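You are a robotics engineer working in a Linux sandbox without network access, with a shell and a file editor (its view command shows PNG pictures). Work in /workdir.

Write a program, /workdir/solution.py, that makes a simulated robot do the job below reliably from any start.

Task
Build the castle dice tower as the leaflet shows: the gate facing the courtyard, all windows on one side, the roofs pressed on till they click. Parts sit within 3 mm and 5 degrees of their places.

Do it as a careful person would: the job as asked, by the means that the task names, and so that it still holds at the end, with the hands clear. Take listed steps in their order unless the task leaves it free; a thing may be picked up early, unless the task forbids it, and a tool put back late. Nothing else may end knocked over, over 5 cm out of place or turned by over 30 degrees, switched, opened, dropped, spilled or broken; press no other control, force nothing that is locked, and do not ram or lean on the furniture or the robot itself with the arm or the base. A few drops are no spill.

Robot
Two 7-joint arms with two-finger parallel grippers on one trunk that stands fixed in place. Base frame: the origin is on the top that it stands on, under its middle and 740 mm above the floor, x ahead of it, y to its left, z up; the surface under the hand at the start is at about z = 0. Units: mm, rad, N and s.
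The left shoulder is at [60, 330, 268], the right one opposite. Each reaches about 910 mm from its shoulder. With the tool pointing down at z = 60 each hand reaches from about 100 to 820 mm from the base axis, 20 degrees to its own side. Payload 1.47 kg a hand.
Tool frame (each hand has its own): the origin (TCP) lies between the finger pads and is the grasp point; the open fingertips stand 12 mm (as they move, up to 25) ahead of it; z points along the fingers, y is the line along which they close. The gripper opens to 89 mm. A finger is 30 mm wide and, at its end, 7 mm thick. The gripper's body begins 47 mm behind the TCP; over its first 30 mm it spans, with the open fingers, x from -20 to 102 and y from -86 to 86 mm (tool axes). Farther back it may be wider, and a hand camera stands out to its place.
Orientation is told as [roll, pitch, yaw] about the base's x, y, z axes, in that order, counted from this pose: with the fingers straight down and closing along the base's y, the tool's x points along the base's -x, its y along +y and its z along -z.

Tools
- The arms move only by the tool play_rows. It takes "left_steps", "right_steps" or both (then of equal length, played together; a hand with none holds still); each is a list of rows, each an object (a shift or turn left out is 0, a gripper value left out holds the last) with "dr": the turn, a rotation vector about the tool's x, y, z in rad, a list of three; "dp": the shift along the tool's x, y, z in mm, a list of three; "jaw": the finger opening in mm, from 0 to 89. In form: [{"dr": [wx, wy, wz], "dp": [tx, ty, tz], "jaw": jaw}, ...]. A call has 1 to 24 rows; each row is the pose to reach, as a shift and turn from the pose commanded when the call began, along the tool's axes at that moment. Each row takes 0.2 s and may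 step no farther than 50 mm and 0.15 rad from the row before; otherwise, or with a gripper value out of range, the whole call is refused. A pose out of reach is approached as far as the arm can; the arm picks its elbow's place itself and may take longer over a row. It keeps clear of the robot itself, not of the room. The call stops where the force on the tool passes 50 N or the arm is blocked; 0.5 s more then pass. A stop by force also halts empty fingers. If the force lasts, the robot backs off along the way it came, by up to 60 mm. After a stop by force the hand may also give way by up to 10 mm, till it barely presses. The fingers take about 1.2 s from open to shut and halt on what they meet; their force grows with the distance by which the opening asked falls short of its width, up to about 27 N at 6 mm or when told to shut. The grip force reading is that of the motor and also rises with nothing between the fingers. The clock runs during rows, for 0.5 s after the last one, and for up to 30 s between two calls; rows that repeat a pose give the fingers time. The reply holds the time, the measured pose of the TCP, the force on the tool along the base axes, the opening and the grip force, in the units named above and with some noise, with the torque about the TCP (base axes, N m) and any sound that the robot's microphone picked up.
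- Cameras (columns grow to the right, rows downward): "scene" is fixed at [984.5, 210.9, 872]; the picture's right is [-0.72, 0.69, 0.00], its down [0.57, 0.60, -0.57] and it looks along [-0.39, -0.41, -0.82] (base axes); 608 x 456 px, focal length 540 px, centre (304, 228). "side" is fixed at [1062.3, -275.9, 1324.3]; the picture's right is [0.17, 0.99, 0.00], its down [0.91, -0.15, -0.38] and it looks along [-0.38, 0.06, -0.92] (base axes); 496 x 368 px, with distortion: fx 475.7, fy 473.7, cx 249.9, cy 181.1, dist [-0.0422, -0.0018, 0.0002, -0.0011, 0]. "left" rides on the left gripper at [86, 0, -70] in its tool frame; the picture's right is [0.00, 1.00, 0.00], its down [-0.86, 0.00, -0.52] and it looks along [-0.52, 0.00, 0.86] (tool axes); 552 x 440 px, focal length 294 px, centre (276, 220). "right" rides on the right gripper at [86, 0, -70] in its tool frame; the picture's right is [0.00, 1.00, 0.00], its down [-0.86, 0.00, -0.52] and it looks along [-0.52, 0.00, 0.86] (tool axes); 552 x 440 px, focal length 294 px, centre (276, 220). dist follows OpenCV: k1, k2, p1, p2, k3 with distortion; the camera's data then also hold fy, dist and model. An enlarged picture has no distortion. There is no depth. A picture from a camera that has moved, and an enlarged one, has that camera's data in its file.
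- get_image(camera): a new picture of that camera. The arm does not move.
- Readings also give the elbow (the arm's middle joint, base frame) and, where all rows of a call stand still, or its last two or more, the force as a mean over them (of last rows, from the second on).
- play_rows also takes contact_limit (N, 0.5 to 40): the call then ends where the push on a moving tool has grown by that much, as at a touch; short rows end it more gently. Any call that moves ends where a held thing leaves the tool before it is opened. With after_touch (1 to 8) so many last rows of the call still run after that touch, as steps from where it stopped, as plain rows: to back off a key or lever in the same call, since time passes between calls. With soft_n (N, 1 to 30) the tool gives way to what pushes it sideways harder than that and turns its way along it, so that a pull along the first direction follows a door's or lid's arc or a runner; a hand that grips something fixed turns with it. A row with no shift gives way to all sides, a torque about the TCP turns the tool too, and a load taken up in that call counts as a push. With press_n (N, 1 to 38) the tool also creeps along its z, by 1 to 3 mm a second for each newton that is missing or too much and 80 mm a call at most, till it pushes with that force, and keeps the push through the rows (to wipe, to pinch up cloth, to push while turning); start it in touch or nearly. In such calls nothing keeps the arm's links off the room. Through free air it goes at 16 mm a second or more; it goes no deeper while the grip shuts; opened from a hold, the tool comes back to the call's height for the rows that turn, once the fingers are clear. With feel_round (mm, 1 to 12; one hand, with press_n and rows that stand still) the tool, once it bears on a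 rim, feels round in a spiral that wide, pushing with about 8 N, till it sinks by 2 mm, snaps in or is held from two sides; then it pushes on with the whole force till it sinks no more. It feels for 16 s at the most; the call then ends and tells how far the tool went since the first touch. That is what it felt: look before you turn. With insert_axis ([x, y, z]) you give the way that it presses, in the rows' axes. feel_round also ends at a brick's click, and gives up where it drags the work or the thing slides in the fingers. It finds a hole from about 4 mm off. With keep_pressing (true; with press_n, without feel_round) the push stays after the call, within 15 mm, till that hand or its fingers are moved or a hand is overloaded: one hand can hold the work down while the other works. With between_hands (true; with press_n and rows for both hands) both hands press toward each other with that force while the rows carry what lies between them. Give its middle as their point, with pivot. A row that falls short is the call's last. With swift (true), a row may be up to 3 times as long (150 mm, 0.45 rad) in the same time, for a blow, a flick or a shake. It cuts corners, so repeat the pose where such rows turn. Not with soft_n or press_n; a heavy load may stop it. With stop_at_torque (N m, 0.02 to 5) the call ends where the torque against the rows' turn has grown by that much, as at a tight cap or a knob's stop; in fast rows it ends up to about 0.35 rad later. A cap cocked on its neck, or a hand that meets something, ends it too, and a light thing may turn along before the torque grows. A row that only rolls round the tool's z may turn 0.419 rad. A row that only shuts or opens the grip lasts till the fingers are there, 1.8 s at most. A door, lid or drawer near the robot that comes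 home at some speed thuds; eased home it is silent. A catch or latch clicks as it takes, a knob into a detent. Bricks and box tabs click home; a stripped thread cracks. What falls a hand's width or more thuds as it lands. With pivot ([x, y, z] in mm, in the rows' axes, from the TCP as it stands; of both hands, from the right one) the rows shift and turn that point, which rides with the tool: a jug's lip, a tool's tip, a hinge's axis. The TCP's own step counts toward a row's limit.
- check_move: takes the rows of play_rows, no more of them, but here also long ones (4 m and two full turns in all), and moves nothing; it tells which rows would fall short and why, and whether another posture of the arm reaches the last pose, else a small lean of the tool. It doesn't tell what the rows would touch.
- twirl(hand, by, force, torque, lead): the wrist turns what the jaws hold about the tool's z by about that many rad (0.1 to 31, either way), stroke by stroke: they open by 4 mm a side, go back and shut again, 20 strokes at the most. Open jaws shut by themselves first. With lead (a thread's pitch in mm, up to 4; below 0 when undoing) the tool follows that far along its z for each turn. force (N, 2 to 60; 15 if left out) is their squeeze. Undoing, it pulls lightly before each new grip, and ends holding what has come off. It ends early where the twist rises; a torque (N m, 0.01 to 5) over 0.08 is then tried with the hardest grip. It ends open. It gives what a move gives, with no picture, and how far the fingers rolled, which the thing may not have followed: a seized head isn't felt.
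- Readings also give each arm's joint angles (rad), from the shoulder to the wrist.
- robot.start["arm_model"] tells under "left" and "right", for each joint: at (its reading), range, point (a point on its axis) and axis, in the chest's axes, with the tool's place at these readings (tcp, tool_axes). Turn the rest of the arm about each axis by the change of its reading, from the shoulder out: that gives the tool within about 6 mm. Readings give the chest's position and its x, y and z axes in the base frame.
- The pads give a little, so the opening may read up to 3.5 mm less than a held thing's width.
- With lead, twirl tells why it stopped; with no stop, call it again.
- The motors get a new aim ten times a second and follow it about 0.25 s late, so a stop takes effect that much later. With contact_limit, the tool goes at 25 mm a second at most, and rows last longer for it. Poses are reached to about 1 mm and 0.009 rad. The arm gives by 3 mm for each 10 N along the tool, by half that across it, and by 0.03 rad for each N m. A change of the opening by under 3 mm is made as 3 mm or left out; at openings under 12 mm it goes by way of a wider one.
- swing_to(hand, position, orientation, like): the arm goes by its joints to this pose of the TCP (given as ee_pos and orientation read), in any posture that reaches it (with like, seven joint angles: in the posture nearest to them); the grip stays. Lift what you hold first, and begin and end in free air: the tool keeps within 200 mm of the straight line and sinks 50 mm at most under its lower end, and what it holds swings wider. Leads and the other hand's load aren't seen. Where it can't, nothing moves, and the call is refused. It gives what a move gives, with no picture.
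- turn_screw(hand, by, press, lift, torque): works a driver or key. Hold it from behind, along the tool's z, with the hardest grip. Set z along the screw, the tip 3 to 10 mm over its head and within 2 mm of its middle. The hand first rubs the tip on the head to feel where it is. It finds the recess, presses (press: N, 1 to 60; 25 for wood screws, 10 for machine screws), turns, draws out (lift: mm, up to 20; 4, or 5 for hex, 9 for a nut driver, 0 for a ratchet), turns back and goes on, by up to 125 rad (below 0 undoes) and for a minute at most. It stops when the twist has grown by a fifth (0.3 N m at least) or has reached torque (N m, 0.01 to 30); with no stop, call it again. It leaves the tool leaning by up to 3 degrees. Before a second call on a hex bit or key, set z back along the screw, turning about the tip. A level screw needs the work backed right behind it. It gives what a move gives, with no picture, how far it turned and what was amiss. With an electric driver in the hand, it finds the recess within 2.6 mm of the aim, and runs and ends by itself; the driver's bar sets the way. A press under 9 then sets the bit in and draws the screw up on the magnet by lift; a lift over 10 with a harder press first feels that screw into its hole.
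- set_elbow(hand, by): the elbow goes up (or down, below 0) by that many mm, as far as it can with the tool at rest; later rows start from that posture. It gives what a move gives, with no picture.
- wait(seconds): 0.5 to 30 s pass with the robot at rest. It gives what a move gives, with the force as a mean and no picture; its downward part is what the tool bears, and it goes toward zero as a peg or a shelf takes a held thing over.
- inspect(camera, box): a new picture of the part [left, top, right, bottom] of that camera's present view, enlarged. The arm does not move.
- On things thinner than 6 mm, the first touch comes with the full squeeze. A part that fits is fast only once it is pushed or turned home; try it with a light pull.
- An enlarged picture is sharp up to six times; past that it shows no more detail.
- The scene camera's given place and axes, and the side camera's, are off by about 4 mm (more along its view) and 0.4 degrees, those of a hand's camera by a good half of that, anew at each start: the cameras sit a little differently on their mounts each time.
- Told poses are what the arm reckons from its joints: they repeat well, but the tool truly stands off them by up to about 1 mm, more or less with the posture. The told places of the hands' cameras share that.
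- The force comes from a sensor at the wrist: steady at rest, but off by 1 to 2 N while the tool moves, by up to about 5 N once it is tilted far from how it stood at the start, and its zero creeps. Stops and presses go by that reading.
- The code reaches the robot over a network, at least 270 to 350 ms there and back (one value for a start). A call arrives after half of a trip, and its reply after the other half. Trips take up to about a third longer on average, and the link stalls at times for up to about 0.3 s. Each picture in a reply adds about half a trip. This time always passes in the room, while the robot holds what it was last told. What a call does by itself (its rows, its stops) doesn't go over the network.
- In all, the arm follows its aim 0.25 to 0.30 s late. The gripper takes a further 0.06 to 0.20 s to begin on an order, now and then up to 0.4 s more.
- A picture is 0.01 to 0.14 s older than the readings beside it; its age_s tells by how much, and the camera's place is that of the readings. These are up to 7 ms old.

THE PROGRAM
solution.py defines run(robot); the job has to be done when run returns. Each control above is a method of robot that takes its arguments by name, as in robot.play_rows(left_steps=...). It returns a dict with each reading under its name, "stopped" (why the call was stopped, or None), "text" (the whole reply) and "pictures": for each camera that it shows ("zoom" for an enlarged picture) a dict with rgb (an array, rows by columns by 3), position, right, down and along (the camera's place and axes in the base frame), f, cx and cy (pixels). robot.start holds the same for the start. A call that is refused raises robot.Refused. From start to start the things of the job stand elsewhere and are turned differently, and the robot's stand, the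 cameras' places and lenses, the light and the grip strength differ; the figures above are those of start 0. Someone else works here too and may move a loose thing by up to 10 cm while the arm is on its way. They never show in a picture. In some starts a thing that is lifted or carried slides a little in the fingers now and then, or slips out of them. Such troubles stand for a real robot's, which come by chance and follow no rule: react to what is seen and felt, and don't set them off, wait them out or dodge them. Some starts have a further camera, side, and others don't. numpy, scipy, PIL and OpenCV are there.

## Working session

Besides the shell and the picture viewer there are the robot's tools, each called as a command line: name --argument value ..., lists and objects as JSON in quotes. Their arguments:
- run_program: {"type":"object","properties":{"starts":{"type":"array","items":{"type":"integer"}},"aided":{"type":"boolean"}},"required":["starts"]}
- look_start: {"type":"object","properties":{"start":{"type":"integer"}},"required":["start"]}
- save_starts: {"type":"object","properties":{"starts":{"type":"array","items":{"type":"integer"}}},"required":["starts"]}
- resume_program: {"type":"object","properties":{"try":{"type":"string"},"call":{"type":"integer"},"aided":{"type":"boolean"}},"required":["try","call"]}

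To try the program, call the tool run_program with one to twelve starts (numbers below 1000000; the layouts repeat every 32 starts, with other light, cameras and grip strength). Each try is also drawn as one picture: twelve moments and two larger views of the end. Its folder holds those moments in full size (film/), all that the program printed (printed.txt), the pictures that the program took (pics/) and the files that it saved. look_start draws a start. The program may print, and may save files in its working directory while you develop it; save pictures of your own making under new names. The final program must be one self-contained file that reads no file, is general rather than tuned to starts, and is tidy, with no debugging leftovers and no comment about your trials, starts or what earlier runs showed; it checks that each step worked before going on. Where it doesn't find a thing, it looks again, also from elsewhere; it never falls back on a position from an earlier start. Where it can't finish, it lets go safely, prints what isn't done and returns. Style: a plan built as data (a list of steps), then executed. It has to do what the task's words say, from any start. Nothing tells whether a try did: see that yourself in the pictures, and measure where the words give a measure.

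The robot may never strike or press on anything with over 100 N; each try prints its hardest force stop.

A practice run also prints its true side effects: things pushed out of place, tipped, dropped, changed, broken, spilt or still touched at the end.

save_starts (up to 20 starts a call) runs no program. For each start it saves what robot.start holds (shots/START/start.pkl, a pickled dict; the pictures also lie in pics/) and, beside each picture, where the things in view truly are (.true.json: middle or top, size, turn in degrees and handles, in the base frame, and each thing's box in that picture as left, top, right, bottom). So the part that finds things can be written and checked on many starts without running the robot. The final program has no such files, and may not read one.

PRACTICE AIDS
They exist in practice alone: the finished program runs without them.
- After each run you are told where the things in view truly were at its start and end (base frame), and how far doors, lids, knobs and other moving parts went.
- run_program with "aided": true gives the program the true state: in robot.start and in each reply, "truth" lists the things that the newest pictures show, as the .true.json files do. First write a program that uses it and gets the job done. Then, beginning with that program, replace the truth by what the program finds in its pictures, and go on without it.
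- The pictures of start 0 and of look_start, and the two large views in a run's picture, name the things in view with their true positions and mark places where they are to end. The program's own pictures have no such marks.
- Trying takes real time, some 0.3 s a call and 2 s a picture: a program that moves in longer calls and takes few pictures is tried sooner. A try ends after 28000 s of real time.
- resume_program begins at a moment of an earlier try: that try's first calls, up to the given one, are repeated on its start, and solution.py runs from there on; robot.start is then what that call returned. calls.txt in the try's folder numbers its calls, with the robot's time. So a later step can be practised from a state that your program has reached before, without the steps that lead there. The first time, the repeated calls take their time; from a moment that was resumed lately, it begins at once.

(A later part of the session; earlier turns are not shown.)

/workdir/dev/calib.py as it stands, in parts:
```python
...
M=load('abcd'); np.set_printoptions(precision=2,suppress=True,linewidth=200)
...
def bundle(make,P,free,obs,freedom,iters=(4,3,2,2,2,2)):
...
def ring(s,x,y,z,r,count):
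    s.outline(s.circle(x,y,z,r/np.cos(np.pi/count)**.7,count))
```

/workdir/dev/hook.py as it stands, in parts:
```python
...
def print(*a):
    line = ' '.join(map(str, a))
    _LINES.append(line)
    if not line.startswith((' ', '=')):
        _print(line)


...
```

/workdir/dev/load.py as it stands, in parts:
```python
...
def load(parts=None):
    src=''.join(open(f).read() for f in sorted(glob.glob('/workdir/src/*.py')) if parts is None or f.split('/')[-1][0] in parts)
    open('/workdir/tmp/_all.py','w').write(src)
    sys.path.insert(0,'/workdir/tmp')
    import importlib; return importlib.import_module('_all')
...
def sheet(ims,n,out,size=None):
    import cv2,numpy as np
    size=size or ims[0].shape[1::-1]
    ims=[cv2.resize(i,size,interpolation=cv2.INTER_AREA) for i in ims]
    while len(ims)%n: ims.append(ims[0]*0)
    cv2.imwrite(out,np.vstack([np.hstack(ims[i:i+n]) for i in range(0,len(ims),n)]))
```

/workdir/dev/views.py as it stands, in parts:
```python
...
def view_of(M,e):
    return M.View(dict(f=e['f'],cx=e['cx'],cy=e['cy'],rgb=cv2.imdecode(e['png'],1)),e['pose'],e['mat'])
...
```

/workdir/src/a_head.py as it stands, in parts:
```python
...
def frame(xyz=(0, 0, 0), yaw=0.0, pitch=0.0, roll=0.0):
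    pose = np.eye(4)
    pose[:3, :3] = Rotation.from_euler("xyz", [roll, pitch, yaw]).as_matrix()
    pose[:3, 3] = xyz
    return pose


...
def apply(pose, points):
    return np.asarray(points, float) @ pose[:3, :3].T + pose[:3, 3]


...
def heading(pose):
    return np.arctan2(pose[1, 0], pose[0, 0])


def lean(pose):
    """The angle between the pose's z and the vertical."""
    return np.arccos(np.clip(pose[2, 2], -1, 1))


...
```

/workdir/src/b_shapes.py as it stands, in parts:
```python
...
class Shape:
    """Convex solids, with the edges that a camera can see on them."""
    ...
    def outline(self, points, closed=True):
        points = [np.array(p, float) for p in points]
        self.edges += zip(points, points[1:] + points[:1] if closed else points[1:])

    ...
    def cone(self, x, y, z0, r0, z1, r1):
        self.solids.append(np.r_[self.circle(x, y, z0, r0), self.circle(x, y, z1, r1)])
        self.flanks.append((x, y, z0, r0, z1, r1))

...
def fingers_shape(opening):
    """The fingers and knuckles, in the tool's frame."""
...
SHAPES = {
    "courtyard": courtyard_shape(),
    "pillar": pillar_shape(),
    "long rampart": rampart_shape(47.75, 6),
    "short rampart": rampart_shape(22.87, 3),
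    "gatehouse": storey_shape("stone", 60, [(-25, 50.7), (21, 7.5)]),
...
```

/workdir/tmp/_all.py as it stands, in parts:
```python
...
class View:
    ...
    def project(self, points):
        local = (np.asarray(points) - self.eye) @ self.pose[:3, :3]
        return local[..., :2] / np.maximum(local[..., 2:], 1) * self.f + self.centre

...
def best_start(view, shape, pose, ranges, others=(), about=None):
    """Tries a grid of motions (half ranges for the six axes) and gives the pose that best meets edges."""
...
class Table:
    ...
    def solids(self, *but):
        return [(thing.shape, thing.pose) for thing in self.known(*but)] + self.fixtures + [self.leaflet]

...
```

```bash
cd /workdir && cut -c1-220 runs/016_start0/dev.txt
```

```text
   snapshot 365
    #366 t695 r play_ jaw<press n1  p[ 571.  -247.7  262.1] F[-0.4  0.6  0.1] o0.0  
    #367 t696 r swing move<travel n1  p[ 528.9 -241.1  256.9] F[0.  0.  0.6] o0.0  
    #368 t698 r play_ press<attempt n3  p[ 529.3 -241.1  235.5] F[-0.4  0.3  0.3] o0.0  
    #369 t700 r play_ press<attempt n14 {'contact_limit': 3} p[ 529.3 -241.   231.9] F[-0.2  0.4  1.1] o0.0  stopped in row 8 (right hand): the force on the tool changed by as much as was asked; the 
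    #370 t702 r play_ press<attempt n6 {'press_n': 12} p[ 531.1 -240.4  230.7] F[-0.7  0.4 11.5] o0.0  
    #371 t703 r play_ press<attempt n3  p[ 529.2 -240.8  237.3] F[-0.1  0.6  0.4] o0.0  
    #372 t705 r play_ press<attempt n3  p[ 529.1 -241.1  236.5] F[-0.2  0.1  0.3] o0.0  
    #373 t707 r play_ press<attempt n15 {'contact_limit': 3} p[ 528.6 -241.6  231.7] F[-0.1  0.3  0.3] o0.0  stopped in row 6 (right hand): the force on the tool changed by as much as was asked; the 
    #374 t709 r play_ press<attempt n6 {'press_n': 16} p[ 531.8 -240.5  230.4] F[-3.   0.4 15.7] o0.0  
    #375 t711 r play_ press<attempt n3  p[ 529.1 -241.6  234.5] F[-0.2  0.3  0.2] o0.0  
    #376 t712 r play_ press<attempt n3  p[ 529.3 -241.4  235.3] F[-0.2  0.3  0.4] o0.0  
    #377 t714 r play_ press<attempt n13 {'contact_limit': 3} p[ 529.6 -241.3  231.7] F[-0.2  0.1  1. ] o0.0  stopped in row 7 (right hand): the force on the tool changed by as much as was asked; the 
    #378 t716 r play_ press<attempt n6 {'press_n': 20} p[ 532.2 -240.1  229.7] F[-4.6  0.7 20.4] o0.0 ['heard: snap'] 
    #379 t718 r play_ press<attempt n3  p[ 529.2 -241.1  231.4] F[-0.2  0.2  0.3] o0.0  
   snapshot 379
    #380 t720 r play_ move<travel n3  p[ 528.4 -241.1  260.9] F[-0.3  0.4  0.2] o0.0  
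    #381 t721 r swing move<travel n1  p[ 564.7 -291.   255.6] F[0.1 0.4 0.2] o0.0  
    #382 t722 r play_ press<attempt n3  p[ 564.5 -290.9  234.9] F[-0.2  0.3  0. ] o0.0  
    #383 t724 r play_ press<attempt n14 {'contact_limit': 3} p[ 564.9 -290.9  231.9] F[-0.3  0.6  1. ] o0.0  stopped in row 7 (right hand): the force on the tool changed by as much as was asked; the 
    #384 t726 r play_ press<attempt n6 {'press_n': 12, 'soft_n': 2} p[ 567.3 -291.2  230.9] F[-0.3  0.1 12. ] o0.0  
    #385 t728 r play_ press<attempt n3  p[ 564.5 -291.5  237.3] F[-0.1  0.3  0.4] o0.0  
    #386 t729 r play_ press<attempt n3  p[ 564.4 -291.4  233.8] F[-0.4  0.3  0.2] o0.0  
    #387 t732 r play_ press<attempt n13 {'contact_limit': 3} p[ 565.  -291.2  231.6] F[-0.1  0.6  1.2] o0.0  stopped in row 6 (right hand): the force on the tool changed by as much as was asked; the 
    #388 t734 r play_ press<attempt n6 {'press_n': 16, 'soft_n': 2} p[ 567.9 -291.6  229.9] F[-0.5 -0.5 15. ] o0.0 ['heard: snap'] 
    #389 t735 r play_ press<attempt n3  p[ 564.8 -290.4  233.8] F[-0.2  0.4  0.3] o0.0  
   snapshot 389
    #390 t737 r play_ move<travel n3  p[ 564.6 -291.4  263.9] F[-0.2  0.4  0.1] o0.0  
    #391 t738 r swing move<travel n1  p[ 571.9 -248.2  255.5] F[-0.1  0.7  0.5] o0.0  
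    #392 t739 r play_ press<attempt n3  p[ 571.3 -248.1  234.9] F[-0.2  0.5  0.1] o0.0  
    #393 t742 r play_ press<attempt n14 {'contact_limit': 3} p[ 572.  -247.7  231.7] F[-0.4  0.6  1.1] o0.0  stopped in row 7 (right hand): the force on the tool changed by as much as was asked; the 
    #394 t744 r play_ press<attempt n6 {'press_n': 12} p[ 574.2 -247.4  230.8] F[-0.5  0.4 12.3] o0.0  
    #395 t745 r play_ press<attempt n3  p[ 571.4 -247.3  237. ] F[-0.2  0.5  0.2] o0.0  
    #396 t747 r play_ press<attempt n3  p[ 571.4 -247.4  235. ] F[-0.4  0.3  0.4] o0.0  
    #397 t749 r play_ press<attempt n14 {'contact_limit': 3} p[ 571.9 -247.4  231.9] F[-0.4  0.5  1.2] o0.0  stopped in row 7 (right hand): the force on the tool changed by as much as was asked; the 
    #398 t751 r play_ press<attempt n6 {'press_n': 16} p[ 574.6 -247.   229.8] F[-0.5  0.1 15.3] o0.0 ['heard: snap'] 
    #399 t753 r play_ press<attempt n3  p[ 571.7 -247.9  233.7] F[-0.4  0.3  0.2] o0.0  
   snapshot 399
    #400 t754 r play_ move<travel n3  p[ 571.5 -247.9  264.1] F[-0.1  0.3  0.4] o0.0  
    #401 t756 r swing move<travel n1  p[ 522.6 -284.1  256.8] F[-0.3  0.2  0.5] o0.0  
    #402 t757 r play_ press<attempt n3  p[ 522.4 -284.3  235.8] F[-0.4  0.4  0.3] o0.0  
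    #403 t759 r play_ press<attempt n14 {'contact_limit': 3} p[ 522.6 -284.1  231.6] F[-0.3  0.6  1.1] o0.0  stopped in row 8 (right hand): the force on the tool changed by as much as was asked; the 
    #404 t762 r play_ press<attempt n6 {'press_n': 12, 'soft_n': 2} p[ 524.3 -284.1  230.3] F[-1.6  0.3 11.8] o0.0  
    #405 t763 r play_ press<attempt n3  p[ 521.9 -284.   238. ] F[-0.5  0.1  0.2] o0.0  
    #406 t764 r play_ press<attempt n3  p[ 522. -284.  236.] F[-0.3  0.3  0.1] o0.0  
    #407 t767 r play_ press<attempt n14 {'contact_limit': 3} p[ 522.7 -284.2  231.8] F[-0.2  0.4  1.1] o0.0  stopped in row 8 (right hand): the force on the tool changed by as much as was asked; the 
    #408 t769 r play_ press<attempt n6 {'press_n': 16, 'soft_n': 2} p[ 524.1 -284.1  230.1] F[-2.6 -0.2 16.2] o0.0 ['heard: snap'] 
    #409 t770 r play_ press<attempt n3  p[ 522.  -284.4  234.2] F[-0.2  0.3  0.1] o0.0  
   snapshot 409
== red pennant  right c0.0 tilt 3>0 w4.5 from [466.71 113.26   4.28] h90.0 l2.7 to [ 603.86 -129.01   39.82] h80.8 l0.1 (0s)
    #410 t772 r play_ move<travel n3  p[ 522.  -284.3  265.2] F[0.2 0.5 0.2] o0.0  
    #411 t774 r swing move<travel n1  p[465.3 116.1 119.8] F[0.  0.4 0.1] o0.0  
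    #413 look 0 sight
      sight red pennant q0.65 d[1.65 2.09 1.  ] r[0.03 0.32 0.22]
      search red pennant 1s 0.42@464,110 0.41@464,120 0.34@464,119 0.31@464,121 0.25@464,122L 0.23@464,125L
      seen red pennant [464.6  114.95   5.18] h90.2 l3.0
    #414 t779 r play_ take<fetch n3  p[463.9 117.3 106.2] F[0.2 0.5 0.3] o15.8  
    #415 t782 r play_ take<fetch n13 {'contact_limit': 5} p[463.6 117.6  65.8] F[-0.1  0.5  0.4] o15.8  
    #416 t784 r play_ jaw<take n1  p[463.5 117.6  65.8] F[-0.5  0.3  0.5] o4.7  
    #417 t785 r play_ take<fetch n4  p[463.8 117.8 121.1] F[-0.2  0.6  0.3] o4.7  
    #418 t787 r swing move<travel n1  p[ 604.5 -129.8  155.8] F[0.  0.8 0. ] o4.7  
    #420 look 1 mouth_seen
      measure_load red pennant q0.68 d[ 0.69 -0.4  -0.02] r[-0.64  0.12 -0.48]
      wide q0.66 d[ 0.01 -0.4  -1.07] r[-0.63  0.02 -0.47]
      holds d[ 0.69 -0.4  -0.02] r[-0.64  0.12 -0.48] in tool [ 0.59  0.4  60.72]
      follow pillar q0.82 d[0.52 0.4  0.18] r[-0.   -0.    0.21]
    #421 t792 r play_ build_in<fetch n10 {'contact_limit': 4.0} p[ 604.7 -130.5  120.4] F[-0.3  0.6  0.1] o4.7  
    #423 look 2 mouth_seen
      measure_load red pennant q0.59 d[-0.15 -0.1  -0.  ] r[-0.2   0.08 -0.27]
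      wide q0.58 d[-0.77 -0.04 -1.14] r[-0.1  -0.08 -0.27]
      holds d[-0.15 -0.1  -0.  ] r[-0.2   0.08 -0.27] in tool [ 0.44  0.5  60.72]
      follow pillar q0.84 d[-0.65  0.05  0.24] r[ 0.   -0.   -0.12]
    #424 t796 r play_ aim<drop_in n3 {'contact_limit': 4.0} p[ 604.9 -130.2  116.9] F[0.  0.7 0.1] o4.7  
         rel d[ 0.02 -0.13  3.96] r[ 0.12 -0.21 -0.48]
    #425 t801 r play_ drop_in<build_in n22 {'contact_limit': 2.0} p[ 604.9 -129.2   99.9] F[0.2 0.3 0.9] o4.7  stopped in row 20 (right hand): the force on the tool changed by as much as was asked; the
         rel d[  0.58   0.22 -13.05] r[ 0.28  0.2  -0.02]
   in red pennant attempt 0 True d[  0.58   0.22 -13.05] r[ 0.28  0.2  -0.02]
    #426 t802 r play_ jaw<release n1  p[ 604.9 -129.2   99.7] F[-0.3  0.7  0.1] o11.9  
    #427 t804 r play_ release<build_in n4  p[ 604.1 -129.8  154.4] F[-0.1  0.6  0.3] o11.9  
    #429 look 3 confirm
      follow pillar q0.80 d[-0.03 -0.09  0.23] r[-0.   -0.   -0.02]
      confirm red pennant q0.68 d[ 2.2  -0.13  0.24] r[-0.    1.03  0.11]
   snapshot 429
== yellow pennant  left c0.5 tilt 2>0 w4.5 from [456.84 184.85   3.75] h-142.4 l1.6 to [ 532.8  -117.46   40.  ] h80.8 l0.1 (0s)
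    #430 t808 r play_ move<park n4  p[ 604.3 -130.2  215.1] F[-0.2  0.6  0.3] o11.9  
    #431 t810 r swing move<park n1  p[ 329.5 -500.4  330.2] F[0.  0.4 0. ] o11.9  
    #432 t814 l swing move<travel n1  p[457.9 185.7 119.8] F[ 0.   1.3 -0.7] o11.9  
    #434 look 4 sight
      sight yellow pennant q0.28 d[-3.35  3.04 -0.06] r[-0.35 -0.76 -0.95]
      search yellow pennant 1s 0.57@464,182 0.32@465,181 0.31@490,194L 0.23@468,183 0.25@443,224L 0.18@474,187
fetch: the yellow pennant is not where it was
    #435 t820 l swing move<park n1  p[329.8 500.6 330. ] F[ 0.   0.7 -1. ] o11.9  
    #436 t823 r swing move<travel n1  p[ 610.2 -190.6  285.7] F[-0.1  0.7  0.1] o11.9  
    #437 t826 r play_ jaw<hover_over n1  p[ 610.1 -189.1  285.3] F[0.  0.6 0. ] o88.9  
    #439 look 5 check
      follow courtyard q0.91 d[-0.75 -0.06 -0.05] r[0.   0.   0.19]
      is_gone roof q0.89 d[-1.33  0.27 -1.  ] r[-0.01  0.05  0.  ]
      is_gone roof q0.87 d[-0.52 -1.47  1.43] r[ 0.02 -0.03 -0.  ]
      is_gone roof q0.91 d[ 0.37  1.01 -1.08] r[ 0.03  0.03 -0.  ]
      is_gone red pennant q0.89 d[-2.78 -0.64  0.17] r[ 0.11  1.84 -0.15]
      is_gone long rampart q0.98 d[ 0.41 -0.53  0.09] r[ 0.03 -0.04 -0.55]
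      is_gone long rampart q0.91 d[-0.34  0.18  0.46] r[-0.01  0.03 -0.18]
      is_gone pillar q0.92 d[ 0.2  -0.34  0.02] r[ 0.01 -0.   -1.88]
      is_gone pillar q0.73 d[ 0.47 -0.22 -0.02] r[-0.02 -0.06 -2.15]
   snapshot 439
    #440 t831 r swing move<park n1  p[ 331.2 -499.6  329.9] F[-0.1  0.6  0.2] o88.9  
    #441 t833 l swing move<travel n1  p[502.5 158.2 285.7] F[-0.1  0.8 -1. ] o11.9  
    #442 t835 l play_ jaw<hover_over n1  p[502.7 159.6 285.7] F[ 0.2  1.2 -1. ] o88.6  
    #444 look 6 overview
      search yellow pennant 1s 0.83@464,179 0.71@464,180 0.45@468,177 0.44@455,207 0.38@466,201 0.39@457,225L
    #445 look 7 take_stock
      take_stock yellow pennant q0.77 d[-0.36 -0.41 -0.37] r[-0.6   0.82  0.23]
      seen yellow pennant [464.72 178.98   4.08] h89.9 l3.5
== yellow pennant  left c0.1 tilt 3>0 w4.5 from [464.72 178.98   4.08] h89.9 l3.5 to [ 532.45 -118.28   39.95] h81.0 l0.1 (0s)
    #446 t841 l play_ jaw<approach n1  p[502.7 159.6 285.7] F[ 0.1  1.3 -0.9] o15.8  
    #447 t844 l swing move<travel n1  p[464.6 182.9 119.8] F[ 0.   1.1 -0.6] o15.8  
    #449 look 8 sight
      sight yellow pennant q0.73 d[0.08 0.27 0.5 ] r[0.38 0.71 0.36]
      search yellow pennant 1s 0.40@465,186 0.38@465,172 0.34@464,186 0.23@464,180 0.26@464,190L 0.25@463,139L
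      seen yellow pennant [464.45 179.09   4.58] h90.3 l4.2
    #450 t848 l play_ take<fetch n3  p[464.7 183.4 104.6] F[ 0.1  1.2 -0.9] o15.8  
    #451 t852 l play_ take<fetch n13 {'contact_limit': 5} p[465.1 183.4  64.5] F[ 0.   1.4 -0.5] o15.8  
    #452 t853 l play_ jaw<take n1  p[465.  183.4  64.5] F[-0.3  1.2 -0.5] o4.7  
    #453 t855 l play_ take<fetch n4  p[465.2 183.1 119.7] F[ 0.   1.3 -0.7] o4.7  
    #454 t857 l swing move<travel n1  p[ 532.5 -118.6  155.5] F[ 0.2  1.  -1.1] o4.7  
    #456 look 9 mouth_seen
      measure_load yellow pennant q0.74 d[0.93 0.17 0.02] r[-0.22 -1.05 -1.32]
      wide q0.75 d[0.95 0.14 0.54] r[-0.27 -0.7  -1.34]
      holds d[0.95 0.14 0.54] r[-0.27 -0.7  -1.34] in tool [ 0.61 -0.14 59.55]
      follow pillar q0.84 d[ 0.94 -0.84  0.21] r[-0.    0.   -0.41]
    #457 t862 l play_ build_in<fetch n10 {'contact_limit': 4.0} p[ 533.5 -117.6  119.7] F[ 0.3  1.2 -0.9] o4.7  
    #459 look 10 mouth_seen
      measure_load yellow pennant q0.80 d[ 0.13 -0.07  0.01] r[-0.15 -0.22 -0.  ]
      wide q0.67 d[ 0.31 -0.07  0.28] r[-0.14 -0.11 -0.  ]
      holds d[ 0.13 -0.07  0.01] r[-0.15 -0.22 -0.  ] in tool [ 0.74 -0.06 59.54]
      follow pillar q0.81 d[ 0.19 -0.06  0.31] r[-0.    0.   -0.02]
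    #460 t866 l play_ aim<drop_in n3 {'contact_limit': 4.0} p[ 534.8 -118.8  115.5] F[ 0.1  1.4 -0.8] o4.7  
         rel d[-0.7  -0.82  3.49] r[ 0.02  0.01 -0.21]
    #461 t868 l play_ aim<drop_in n3 {'contact_limit': 4.0} p[ 533.1 -117.2  116.5] F[ 0.3  1.2 -1. ] o4.7  
         rel d[0.61 1.11 4.49] r[ 0.02  0.01 -0.21]
    #462 t869 l play_ aim<drop_in n3 {'contact_limit': 4.0} p[ 534.3 -117.4  116.1] F[ 0.4  1.  -0.5] o4.7  
         rel d[-0.11 -0.25  4.09] r[-0.12  0.69 -0.21]
    #463 t872 l play_ drop_in<build_in n22 {'contact_limit': 2.0} p[ 534.7 -117.7  112. ] F[-0.1  1.2  0. ] o4.7  stopped in row 8 (left hand): the force on the tool changed by as much as was asked; the c
         rel d[-0.34 -0.69 -0.01] r[-0.12  0.69 -0.21]
   in yellow pennant attempt 0 False d[-0.34 -0.69 -0.01] r[-0.12  0.69 -0.21]
    #464 t873 l play_ build_in<fetch n3  p[ 534.9 -117.6  120.1] F[ 0.2  1.3 -1. ] o4.7  
    #465 t874 l play_ build_in<fetch n3 {'contact_limit': 4.0} p[ 533.9 -116.9  119.8] F[ 0.1  1.2 -1.1] o4.7  
    #467 look 11 mouth_seen
      measure_load yellow pennant q0.75 d[ 0.04 -0.04 -0.  ] r[-0.05 -0.    0.  ]
      wide q0.63 d[-0.38 -0.05 -0.67] r[-0.06 -0.21  0.02]
      holds d[ 0.04 -0.04 -0.  ] r[-0.05 -0.    0.  ] in tool [ 0.77 -0.02 59.54]
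      follow pillar q0.82 d[0.   0.   0.03] r[ 0.   -0.    0.12]
    #468 t878 l play_ aim<drop_in n3 {'contact_limit': 4.0} p[ 533.6 -118.3  116. ] F[-0.1  1.2 -0.9] o4.7  
         rel d[-0.06 -0.01  3.96] r[-0.42 -0.29 -0.21]
    #469 t883 l play_ drop_in<build_in n22 {'contact_limit': 2.0} p[ 534.2 -118.1   98.6] F[-0.1  1.  -0.5] o4.7  stopped in row 20 (left hand): the force on the tool changed by as much as was asked; the 
         rel d[  0.23  -0.57 -13.44] r[-0.42 -0.29 -0.21]
   in yellow pennant attempt 1 True d[  0.23  -0.57 -13.44] r[-0.42 -0.29 -0.21]
    #470 t885 l play_ jaw<release n1  p[ 533.9 -118.4   98.6] F[ 0.1  0.9 -1.1] o11.9  
    #471 t886 l play_ release<build_in n4  p[ 533.3 -118.   153.5] F[-0.1  1.2 -1. ] o11.9  
    #473 look 12 confirm
      follow pillar q0.83 d[-0.04  0.05  0.13] r[-0.    0.    0.02]
      confirm yellow pennant q0.63 d[ 0.73 -0.56  0.48] r[-0.58  2.77  0.43]
    #474 t892 l swing move<park n1  p[330.1 500.8 330.2] F[ 0.1  1.1 -0.6] o11.9  
    #475 t895 r swing move<travel n1  p[ 610.2 -191.8  284.8] F[-0.2  0.5 -0.1] o88.9  
    #477 look 13 check
      follow courtyard q0.94 d[-0.23  0.05 -0.03] r[-0.   -0.   -0.05]
      is_gone roof q0.90 d[-1.35  0.25 -0.99] r[-0.01  0.05 -0.  ]
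      is_gone roof q0.88 d[-0.53 -1.47  1.47] r[ 0.02 -0.01  0.  ]
      is_gone roof q0.93 d[ 0.31  1.01 -1.13] r[ 0.03  0.03 -0.  ]
      is_gone red pennant q0.86 d[-2.68 -0.52  0.18] r[0.31 1.67 0.01]
      is_gone yellow pennant q0.77 d[-1.73 -0.86  0.19] r[ 0.13  1.6  -0.78]
      is_gone long rampart q0.96 d[ 0.43 -0.55  0.25] r[ 0.03 -0.05 -0.56]
      is_gone long rampart q0.93 d[-0.39  0.15  0.48] r[-0.    0.03 -0.17]
      is_gone pillar q0.88 d[-0.94  0.03 -0.02] r[-0.    0.01 -1.76]
      is_gone pillar q0.76 d[ 0.32 -0.39 -0.24] r[-0.04 -0.02 -1.02]
    #478 t900 r swing move<park n1  p[ 331.1 -499.4  329.5] F[0.  0.2 0.3] o88.9  
The castle is built.
```

View /workdir/runs/016_start0/film.png

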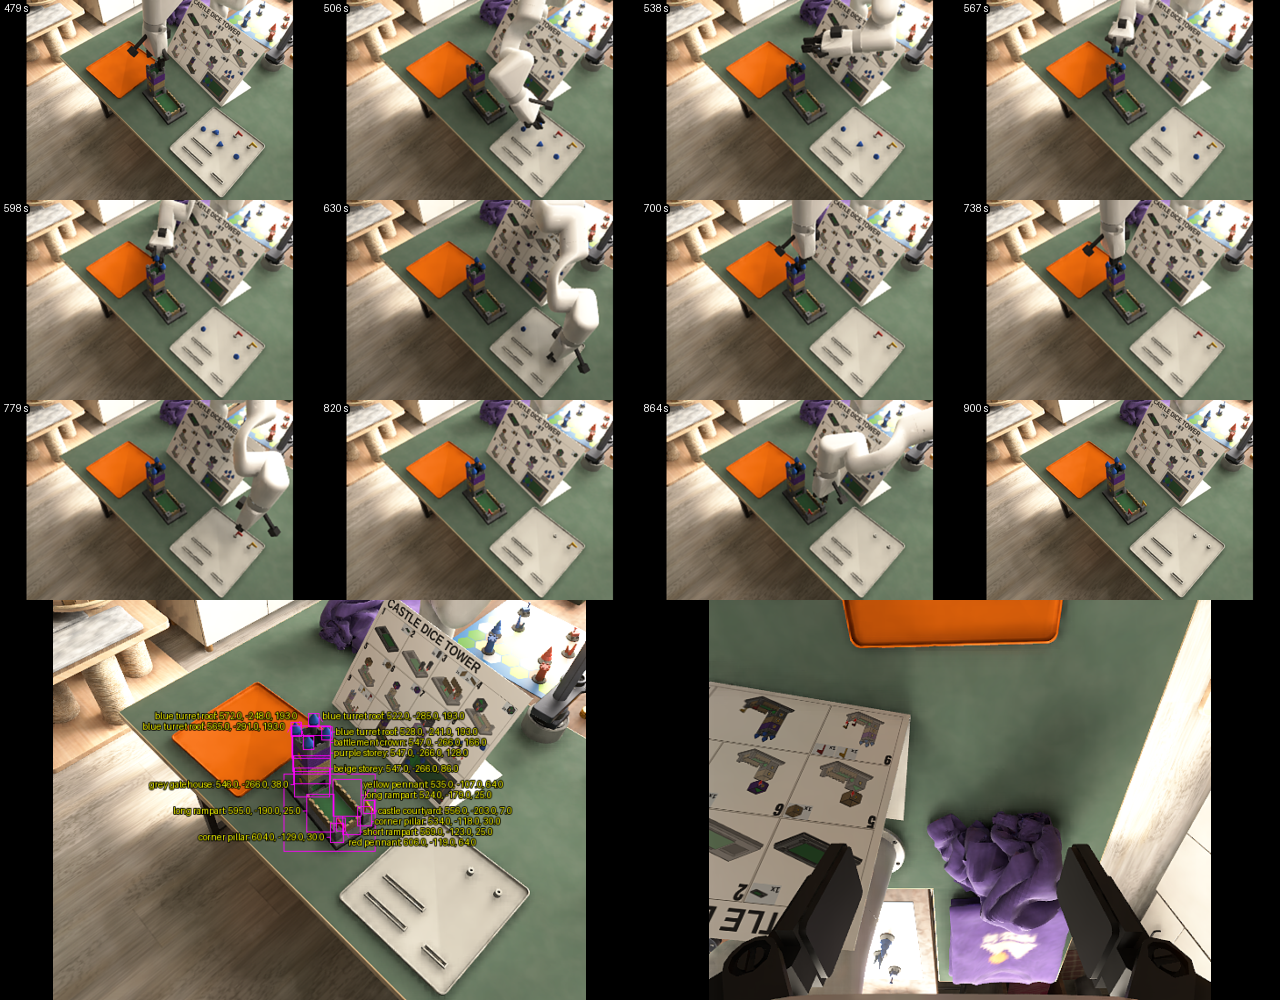

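```bash
cd /workdir && cat dev/show.py dev/big.py dev/calib.py dev/load.py dev/views.py; cat tmp/c5.py; python dev/show.py 016_start0 0 1 2 3 4 7 8 10 12
```

```text
"""show.py run i j k ... : overlays of logged looks"""
import sys; sys.path.insert(0,'/workdir/dev')
from load import *; from views import *
M=load('abcd')
L=pickle.load(open(f'/workdir/runs/{sys.argv[1]}/log.pkl','rb')); ims=[]
raw='raw' in sys.argv
for i in [int(a) for a in sys.argv[2:] if a!='raw']:
    e=L[i]; v=view_of(M,e); items=[]
    for who,k,p0,p1,q in e['fits']:
        if k not in M.SHAPES or raw: continue
        oth=[(M.SHAPES[kk],p) for kk,p,_,_ in e['things'] if not (kk==k and M.apart(p,p0)<15)]+[(M.fingers_shape(round(e['opening'])),e['tool'])]
        items.append((M.SHAPES[k],p1,oth,(0,255,0) if q>.62 else (0,0,255)))
    im=draw(v,items); cv2.putText(im,f"{i} {e['who']} "+' '.join(f'{f[4]:.2f}' for f in e['fits'][:6]),(4,16),0,.5,(255,255,0),1); ims.append(im)
sheet(ims,3 if len(ims)!=4 else 2,'/workdir/tmp/a.png')
"""big.py run i [x0 y0 x1 y1] [raw]: one look enlarged, with overlays of the last fit of each kind"""
import sys; sys.path.insert(0,'/workdir/dev')
from load import *; from views import *
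def big(M,v,items,box=None,k=3,gamma=.6):
    im=(255*(v.rgb[...,::-1]/255.)**gamma).astype('u1')
    x0,y0,x1,y1=box or (0,0,*v.size)
    im=cv2.resize(im[y0:y1,x0:x1],None,fx=k,fy=k,interpolation=cv2.INTER_CUBIC)
    for sh,p,oth,col in items:
        _,px,_=v.edge_points(sh,p,oth)
        for u in px: cv2.circle(im,tuple(np.round(((u-(x0,y0)+.5)*k-.5)*16).astype(int)),16,col,-1,cv2.LINE_AA,4)
    return im
if __name__=='__main__':
    M=load('abcd'); e=pickle.load(open(f'/workdir/runs/{sys.argv[1]}/log.pkl','rb'))[int(sys.argv[2])]
    box=[int(a) for a in sys.argv[3:] if a!='raw'] or None
    v=view_of(M,e); items={}
    for who,k,p0,p1,q in e['fits']:
        oth=[(M.SHAPES[kk],p) for kk,p,_,_ in e['things'] if not (kk==k and M.apart(p,p0)<15)]+[(M.fingers_shape(round(e['opening'])),e['tool'])]
        if k in M.SHAPES and 'raw' not in sys.argv: items[k]=(M.SHAPES[k],p1,oth,(0,255,0))
    cv2.imwrite('/workdir/tmp/a.png',big(M,v,items.values(),box,k=3 if box is None else max(2,1500//(box[2]-box[0]))))
"""bundle fit of shape parameters, each view with its own pose"""
import sys; sys.path.insert(0,'/workdir/dev')
from load import *; from views import *; from big import big
M=load('abcd'); np.set_printoptions(precision=2,suppress=True,linewidth=200)
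def lines(sh,eye):
    L=[np.array(e,float) for e in sh.edges]
    for x,y,z0,r0,z1,r1 in sh.flanks:
        dx,dy,dz=eye-(x,y,z0); c=np.clip((r0-dz*(r0-r1)/(z1-z0))/max(np.hypot(dx,dy),1e-6),-1,1)
        for a in np.arctan2(dy,dx)+np.array([1,-1])*np.arccos(c):
            L.append(np.array([(x+r*np.cos(a),y+r*np.sin(a),z) for r,z in ((r0,z0),(r1,z1))]))
    return np.array(L)
def others_of(e,k,p0):
    return [(M.SHAPES[kk],p) for kk,p,_,_ in e['things'] if not (kk==k and M.apart(p,p0)<15)]+[(M.fingers_shape(round(e['opening'])),e['tool'])]
def collect(runs,kind,whos,qmin=.4):
    out=[]
    for r in runs:
        for i,e in enumerate(pickle.load(open(f'/workdir/runs/{r}/log.pkl','rb'))):
            f=[f for f in e['fits'] if f[1]==kind and f[0] in whos]
            if f:
                f=max(f,key=lambda f:f[4])
                if f[4]>qmin: out.append(dict(run=r,i=i,who=f[0],e=e,view=view_of(M,e),pose=f[3].copy(),pose0=f[3],prior=f[2],others=others_of(e,kind,f[2])))
    return out
def bundle(make,P,free,obs,freedom,iters=(4,3,2,2,2,2)):
    for reach in iters:
        sh=make(**P); alts=[make(**{**P,k:P[k]+.02}) for k in free]
        A=np.eye(len(free))*1.; b=np.zeros(len(free)); keep=[]
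        for o in obs:
            v,pose=o['view'],o['pose']; eye=M.apply(M.inv(pose),v.eye); L=lines(sh,eye)
            n=np.maximum(1,np.round(M.norm(L[:,1]-L[:,0],axis=1)*v.scale(pose[:3,3])/5)).astype(int)
            w=np.repeat(np.arange(len(L)),n); al=np.concatenate([(np.arange(k)+.5)/k for k in n])[:,None]
            at=lambda L:L[w,0]*(1-al)+L[w,1]*al
            pts=at(L); W=M.apply(pose,pts); px=v.project(W)
            ok=~sh.hides(pts,eye)&v.inside(px,4)&M.unhidden(W,v.eye,o['others'])
            d=v.project(M.apply(pose,pts+.1*(L[w,1]-L[w,0])/M.norm(L[w,1]-L[w,0],axis=1,keepdims=True)))-px
            nn=d[:,::-1]*(1,-1)/np.maximum(M.norm(d,axis=1,keepdims=True),1e-9)
            if ok.sum()<20: keep.append(None); continue
            off,cl=v.nearest_edges(px[ok],nn[ok],reach)
            about=pose@M.frame(sh.middle)
            G=v.sensitivity(W[ok],nn[ok],about)
            J=np.array([((v.project(M.apply(pose,at(lines(a,eye))))-px)*nn).sum(1)[ok]/.02 for a in alts]).T.reshape(ok.sum(),len(free))
            wt=cl/(1+(off/(.4*reach))**2); S=np.diag(1/np.square(freedom))
            m=M.to_vector(M.inv(o['pose0']@M.frame(sh.middle))@about)
            H=np.linalg.inv((G.T*wt)@G+S); B=(G.T*wt)@J; g=G.T@(wt*off)-S@m
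            A+=(J.T*wt)@J-B.T@H@B; b+=J.T@(wt*off)-B.T@H@g; keep.append((H,B,g,about))
            o['q']=np.mean(cl*M.ramp(abs(off),1.3,.6)); o['n']=ok.sum()
        dp=np.linalg.solve(A,b)
        for k,x in zip(free,dp): P[k]+=x
        for o,k in zip(obs,keep):
            if k: H,B,g,about=k; o['pose']=about@M.from_vector(H@(g-B@dp))@M.inv(about)@o['pose']
        print({k:round(P[k],2) for k in free},round(np.mean([o.get('q',0) for o in obs]),3))
    return make(**P)
def ring(s,x,y,z,r,count):
    s.outline(s.circle(x,y,z,r/np.cos(np.pi/count)**.7,count))
import glob,pickle,json,sys,time
G={}
def load(parts=None):
    src=''.join(open(f).read() for f in sorted(glob.glob('/workdir/src/*.py')) if parts is None or f.split('/')[-1][0] in parts)
    open('/workdir/tmp/_all.py','w').write(src)
    sys.path.insert(0,'/workdir/tmp')
    import importlib; return importlib.import_module('_all')
def truth(s):
    T=[]
    for f in glob.glob(f'/workdir/shots/{s%32}/pics/*.true.json'):
        for t in json.load(open(f))['things']:
            if not any(u['name']==t['name'] and u['centre']==t['centre'] for u in T): T.append(t)
    return T
def start(s): return pickle.load(open(f'/workdir/shots/{s}/start.pkl','rb'))
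def draw(view,items,im=None,gamma=.8):
    import cv2,numpy as np
    if im is None: im=(255*(view.rgb[...,::-1]/255.)**gamma).astype('u1').copy()
    for it in items:
        shape,pose=it[:2]; others=it[2] if len(it)>2 else ()
        _,px,_=view.edge_points(shape,pose,others)
        for u in px: cv2.circle(im,tuple(np.round(u*16).astype(int)),13,(0,255,0) if len(it)<4 else it[3],-1,cv2.LINE_AA,4)
    return im
def sheet(ims,n,out,size=None):
    import cv2,numpy as np
    size=size or ims[0].shape[1::-1]
    ims=[cv2.resize(i,size,interpolation=cv2.INTER_AREA) for i in ims]
    while len(ims)%n: ims.append(ims[0]*0)
    cv2.imwrite(out,np.vstack([np.hstack(ims[i:i+n]) for i in range(0,len(ims),n)]))
import pickle,cv2,numpy as np
def view_of(M,e):
    return M.View(dict(f=e['f'],cx=e['cx'],cy=e['cy'],rgb=cv2.imdecode(e['png'],1)),e['pose'],e['mat'])
KIND={'courtyard':'courtyard','gatehouse':'gatehouse','beige':'beige storey','purple':'purple storey','crown':'crown','long':'long rampart','short':'short rampart','pillar':'pillar','red':'red pennant','yellow':'yellow pennant','roof':'roof'}
def kind_of(t): return [v for k,v in KIND.items() if k in t['name'].split()][0]
def true_pose(M,t):
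    k=kind_of(t); sh=M.SHAPES[k]; yaw=np.radians(t['yaw'])
    if k=='short rampart': yaw+=np.pi/2
    rot=M.frame(yaw=yaw)
    if t['tilt']>20: rot=M.frame(yaw=yaw)@M.frame(pitch=np.radians(t['tilt']))
    return M.shifted(rot,np.array(t['centre'])-M.apply(rot,sh.middle))
import sys,re; sys.path.insert(0,'/workdir/dev')
from calib import *
from itertools import product
R=['014_start0','014_start26']
BIAS={('014_start0','right'):-.25,('014_start0','left'):-.05,('014_start26','right'):-.5,('014_start26','left'):-.2}
def pin(obs,z):
    for o in obs:
        v=o['view']; p=o['pose']; top=M.apply(p,(0,0,30)); ray=top-v.eye
        p=M.shifted(p,ray/ray[2]*(z+BIAS[o['run'],o['e']['side']]-p[2,3])); o['pose']=p; o['pose0']=p.copy()
    return obs
def rep(sh,obs):
    for o in obs: print(o['run'],o['i'],o['who'],'%.2f'%o['q'],o['pose'][:3,3],'lean %.1f'%(M.lean(o['pose'])/M.DEG))
def pillar(a,b,zc,H,h,z0):
    s=M.Shape('stone'); s.box(-a,a,-a,a,z0,zc,rims=[z0]); s.box(-b,b,-b,b,zc,H); s.rectangle(-h,h,-h,h,H); return s
obs=pin(collect(R,'pillar',['sight']),4); o2=pin(collect(R,'pillar',['confirm']),8)
for o in o2: o['others']=o['others']
sh=bundle(pillar,dict(a=8.85,b=10,zc=30,H=44,h=2.62,z0=0),['a','b','zc','H','h','z0'],obs+o2,(5,5,.02,.003,.003,.1)); rep(sh,obs+o2)
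def storey(height):
    def f(a,i,H,z1,b):
        s=M.Shape('stone'); H=H+height; s.block(-a,a,-a,a,z1,H); s.block(-b,b,-b,b,0,z1); s.uprights(-a,a,-a,a,z1,H)
        for half,z in((a,z1),(a,H),(i,H),(b,0)): s.rectangle(-half,half,-half,half,z)
        return s
    return f
for k,h,z in(('gatehouse',60,8),('beige storey',48,62),('purple storey',48,104)):
    obs=pin(collect(R,k,['sight']),4)+pin(collect(R,k,['confirm']),z)
    sh=bundle(storey(h),dict(a=28,i=25.1,H=0,z1=6,b=24.5),['a','i','z1','b'],obs,(5,5,.02,.002,.002,.1),iters=(4,3,2,2)); rep(sh,obs)
def rampart(n):
    def f(half,t,zv,H,w,z0):
        s=M.Shape('tan'); s.box(-half,half,-t,t,z0,zv,rims=[z0]); pitch=(2*half-w)/(n-1)
        for k in range(n):
            x=k*pitch-half; s.box(x,x+w,-t,t,zv,H,rims=[H])
            if k: s.rectangle(x-pitch+w,x,-t,t,zv)
        return s
    return f
for k,half,n in(('long rampart',47.9,6),('short rampart',22.9,3)):
    obs=[o for o in pin(collect(R,k,['sight'],.76),4)+pin(collect(R,k,['confirm']),8)]
    sh=bundle(rampart(n),dict(half=half,t=2.23,zv=28,H=34,w=10,z0=0),['half','t','zv','w'],obs,(5,5,.02,.01,.002,.1),iters=(4,3,2,2,2)); rep(sh,obs)
    if n==6: ims=[big(M,o['view'],[(sh,o['pose'],o['others'],(0,255,0))],[176,0,376,440],k=2) for o in obs[:2]]
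    else: ims+=[big(M,o['view'],[(sh,o['pose'],o['others'],(0,255,0))],[176,0,376,440],k=2) for o in obs[1:3]]
sheet(ims,4,'/workdir/tmp/a.png')
```

View /workdir/tmp/a.png

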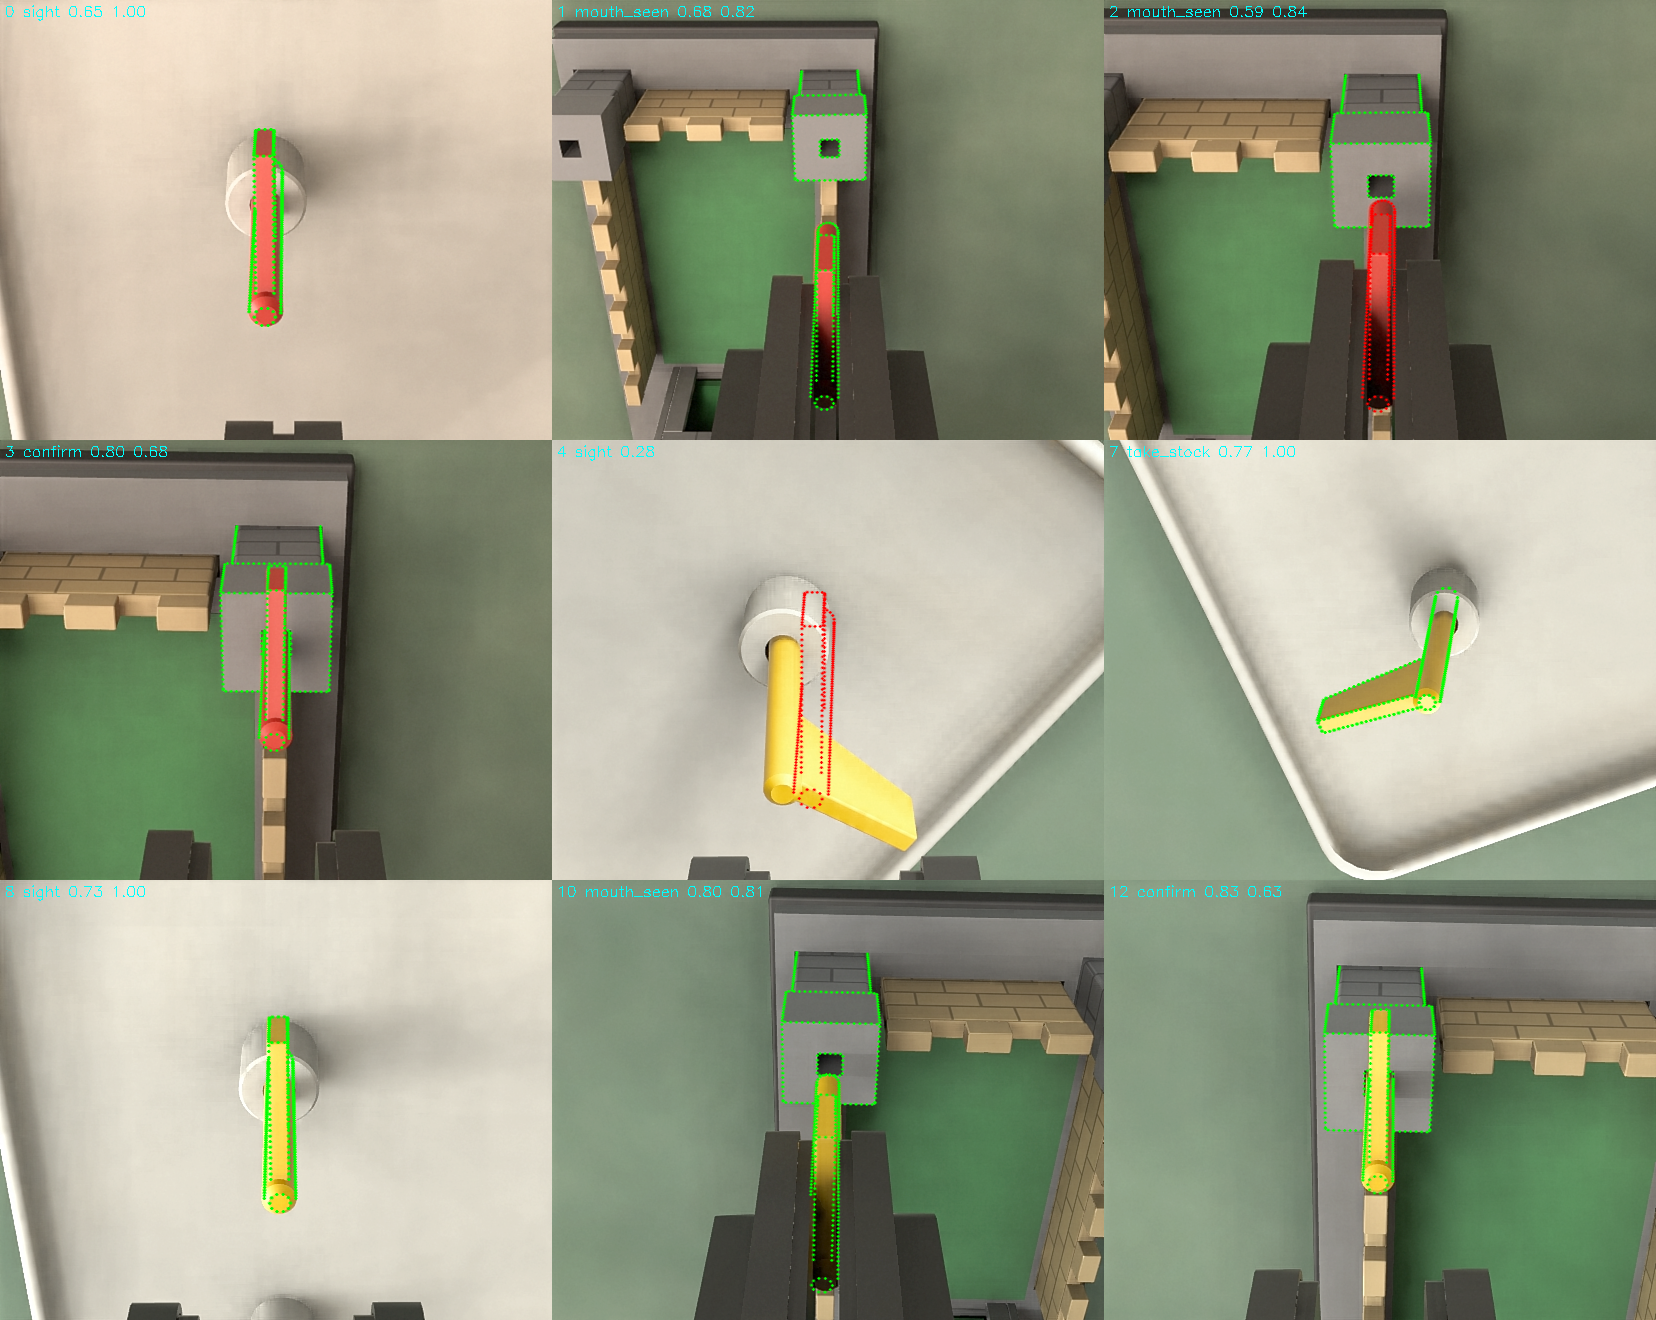

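```bash
cd /workdir && cat > tmp/c6.py <<'EOF'
import sys,re; sys.path.insert(0,'/workdir/dev')
from calib import *
from itertools import product
L=pickle.load(open('/workdir/runs/016_start0/log.pkl','rb'))
def pennant(R,rt,zc,H,x1,za,zb,zd,ze,t,rb,zb0,hr,hh):
    s=M.Shape('red'); s.cone(0,0,zb0,R,zc,R); s.cone(0,0,0,rb,H,rt); s.flanks.pop()
    ring(s,0,0,H,rt,10); ring(s,0,0,zc,R,10); ring(s,0,0,zb0,R,10)
    flag=[(2.0,za),(x1,zb),(x1,zd),(2.0,ze)]
    sides=[[(x,y,z) for x,z in flag] for y in(-t,t)]
    s.solids.append(np.concatenate(sides))
    for side in sides: s.outline(side,closed=False)
    for k in(1,2): s.outline([side[k] for side in sides],closed=False)
    return s
P=dict(R=2.25,rt=1.5,zc=51.2,H=52,x1=22,za=33.2,zb=36.6,zd=46.4,ze=49.8,t=1.3,rb=1.5,zb0=.8,hr=6.8,hh=13)
sh=pennant(**P); sh.wobble=.03
hold=M.SHAPES['red pennant'].holder
D=M.DEG
init={0:('red',M.frame((464.5,115,4),90*D)),4:('yellow',M.frame((464.6,179.2,4),90*D,3.5*D)),7:('yellow',M.frame((464.7,179,4),90*D,3.5*D)),8:('yellow',M.frame((464.5,179,4),90*D,3.5*D)),
      3:('red',M.frame((604.2,-129.3,38),81*D)),12:('yellow',M.frame((533.6,-118,38),81*D))}
obs=[]
def add(i,k,p,held=False):
    e=L[i]; v=view_of(M,e)
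    oth=[(M.SHAPES[kk],q) for kk,q,_,_ in e['things'] if kk!=k+' pennant']+[(M.fingers_shape(round(e['opening'])),e['tool'])]
    if p[2,3]<10: oth.append((hold,M.frame(p[:3,3])))
    if not held:
        for part in(1,.4,.15): p=M.best_start(v,sh,p,np.array([2,2,0,.06,.06,.05])*part,oth)
    obs.append(dict(i=i,e=e,view=v,pose=p.copy(),pose0=p.copy(),others=oth))
for i,(k,p) in init.items(): add(i,k,p)
for i,k in((5,'red'),(13,'red'),(13,'yellow')): add(i,k,init[3 if k=='red' else 12][1])
for i,k in((1,'red'),(2,'red'),(9,'yellow'),(10,'yellow')):
    f=[f for f in L[i]['fits'] if f[1]==k+' pennant'][0]; add(i,k,f[3],True)
sh=bundle(pennant,P,['R','rt','zc','x1','za','zb','zd','ze','t','zb0'],obs,(2,2,.1,.05,.05,.1),iters=(5,4,3,2,2,2))
for o in obs: print(o['i'],'%.2f'%o['q'],o['pose'][:3,3],'lean %.1f'%(M.lean(o['pose'])/D),'h %.1f'%(M.heading(o['pose'])/D))
ims=[]
for o in obs:
    px=o['view'].project(M.apply(o['pose'],sh.corners)); c=(px.min(0)+px.max(0))/2; h=int((px.max(0)-px.min(0)).max()/2+8)
    c=np.clip(c,h,o['view'].size-h).astype(int)
    ims.append(big(M,o['view'],[(sh,o['pose'],o['others'],(255,0,0))],[c[0]-h,c[1]-h,c[0]+h,c[1]+h],k=max(1,400//(2*h)+1)))
sheet(ims,5,'/workdir/tmp/a.png',(400,400))
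EOF
OMP_NUM_THREADS=1 python tmp/c6.py
```

```text
{'R': np.float64(2.31), 'rt': np.float64(1.55), 'zc': np.float64(51.01), 'x1': np.float64(21.99), 'za': np.float64(33.41), 'zb': np.float64(36.75), 'zd': np.float64(46.36), 'ze': np.float64(49.64), 't': np.float64(1.35), 'zb0': np.float64(1.08)} 0.645
{'R': np.float64(2.34), 'rt': np.float64(1.55), 'zc': np.float64(50.93), 'x1': np.float64(21.96), 'za': np.float64(33.36), 'zb': np.float64(36.78), 'zd': np.float64(46.34), 'ze': np.float64(49.6), 't': np.float64(1.36), 'zb0': np.float64(1.05)} 0.702
{'R': np.float64(2.36), 'rt': np.float64(1.54), 'zc': np.float64(50.9), 'x1': np.float64(21.93), 'za': np.float64(33.23), 'zb': np.float64(36.74), 'zd': np.float64(46.33), 'ze': np.float64(49.57), 't': np.float64(1.36), 'zb0': np.float64(0.91)} 0.735
{'R': np.float64(2.37), 'rt': np.float64(1.53), 'zc': np.float64(50.91), 'x1': np.float64(21.9), 'za': np.float64(33.14), 'zb': np.float64(36.72), 'zd': np.float64(46.35), 'ze': np.float64(49.59), 't': np.float64(1.36), 'zb0': np.float64(0.76)} 0.758
{'R': np.float64(2.38), 'rt': np.float64(1.52), 'zc': np.float64(50.92), 'x1': np.float64(21.88), 'za': np.float64(33.1), 'zb': np.float64(36.7), 'zd': np.float64(46.35), 'ze': np.float64(49.61), 't': np.float64(1.36), 'zb0': np.float64(0.71)} 0.766
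{'R': np.float64(2.39), 'rt': np.float64(1.5), 'zc': np.float64(50.96), 'x1': np.float64(21.86), 'za': np.float64(33.09), 'zb': np.float64(36.7), 'zd': np.float64(46.37), 'ze': np.float64(49.67), 't': np.float64(1.36), 'zb0': np.float64(0.71)} 0.772
0 0.78 [463.9  115.13   4.46] lean 2.4 h 90.0
4 0.79 [462.79 178.6    4.18] lean 4.6 h 90.1
7 0.93 [464.7  178.79   4.1 ] lean 4.0 h 90.2
8 0.80 [464.13 179.37   4.07] lean 3.7 h 90.0
3 0.80 [ 604.26 -129.13   38.53] lean 2.9 h 81.0
12 0.74 [ 532.64 -119.35   38.89] lean 4.5 h 81.4
5 0.92 [ 603.99 -130.18   38.49] lean 2.8 h 81.3
13 0.93 [ 603.88 -130.41   38.51] lean 2.8 h 81.3
13 0.93 [ 533.39 -119.23   38.52] lean 2.9 h 80.7
1 0.59 [ 604.18 -128.57   95.08] lean 0.8 h 80.6
2 0.49 [ 604.74 -129.49   59.76] lean 0.4 h 80.5
9 0.64 [ 532.74 -117.35   95.55] lean 1.1 h 79.7
10 0.69 [ 533.28 -117.12   60.2 ] lean 0.3 h 80.9
```

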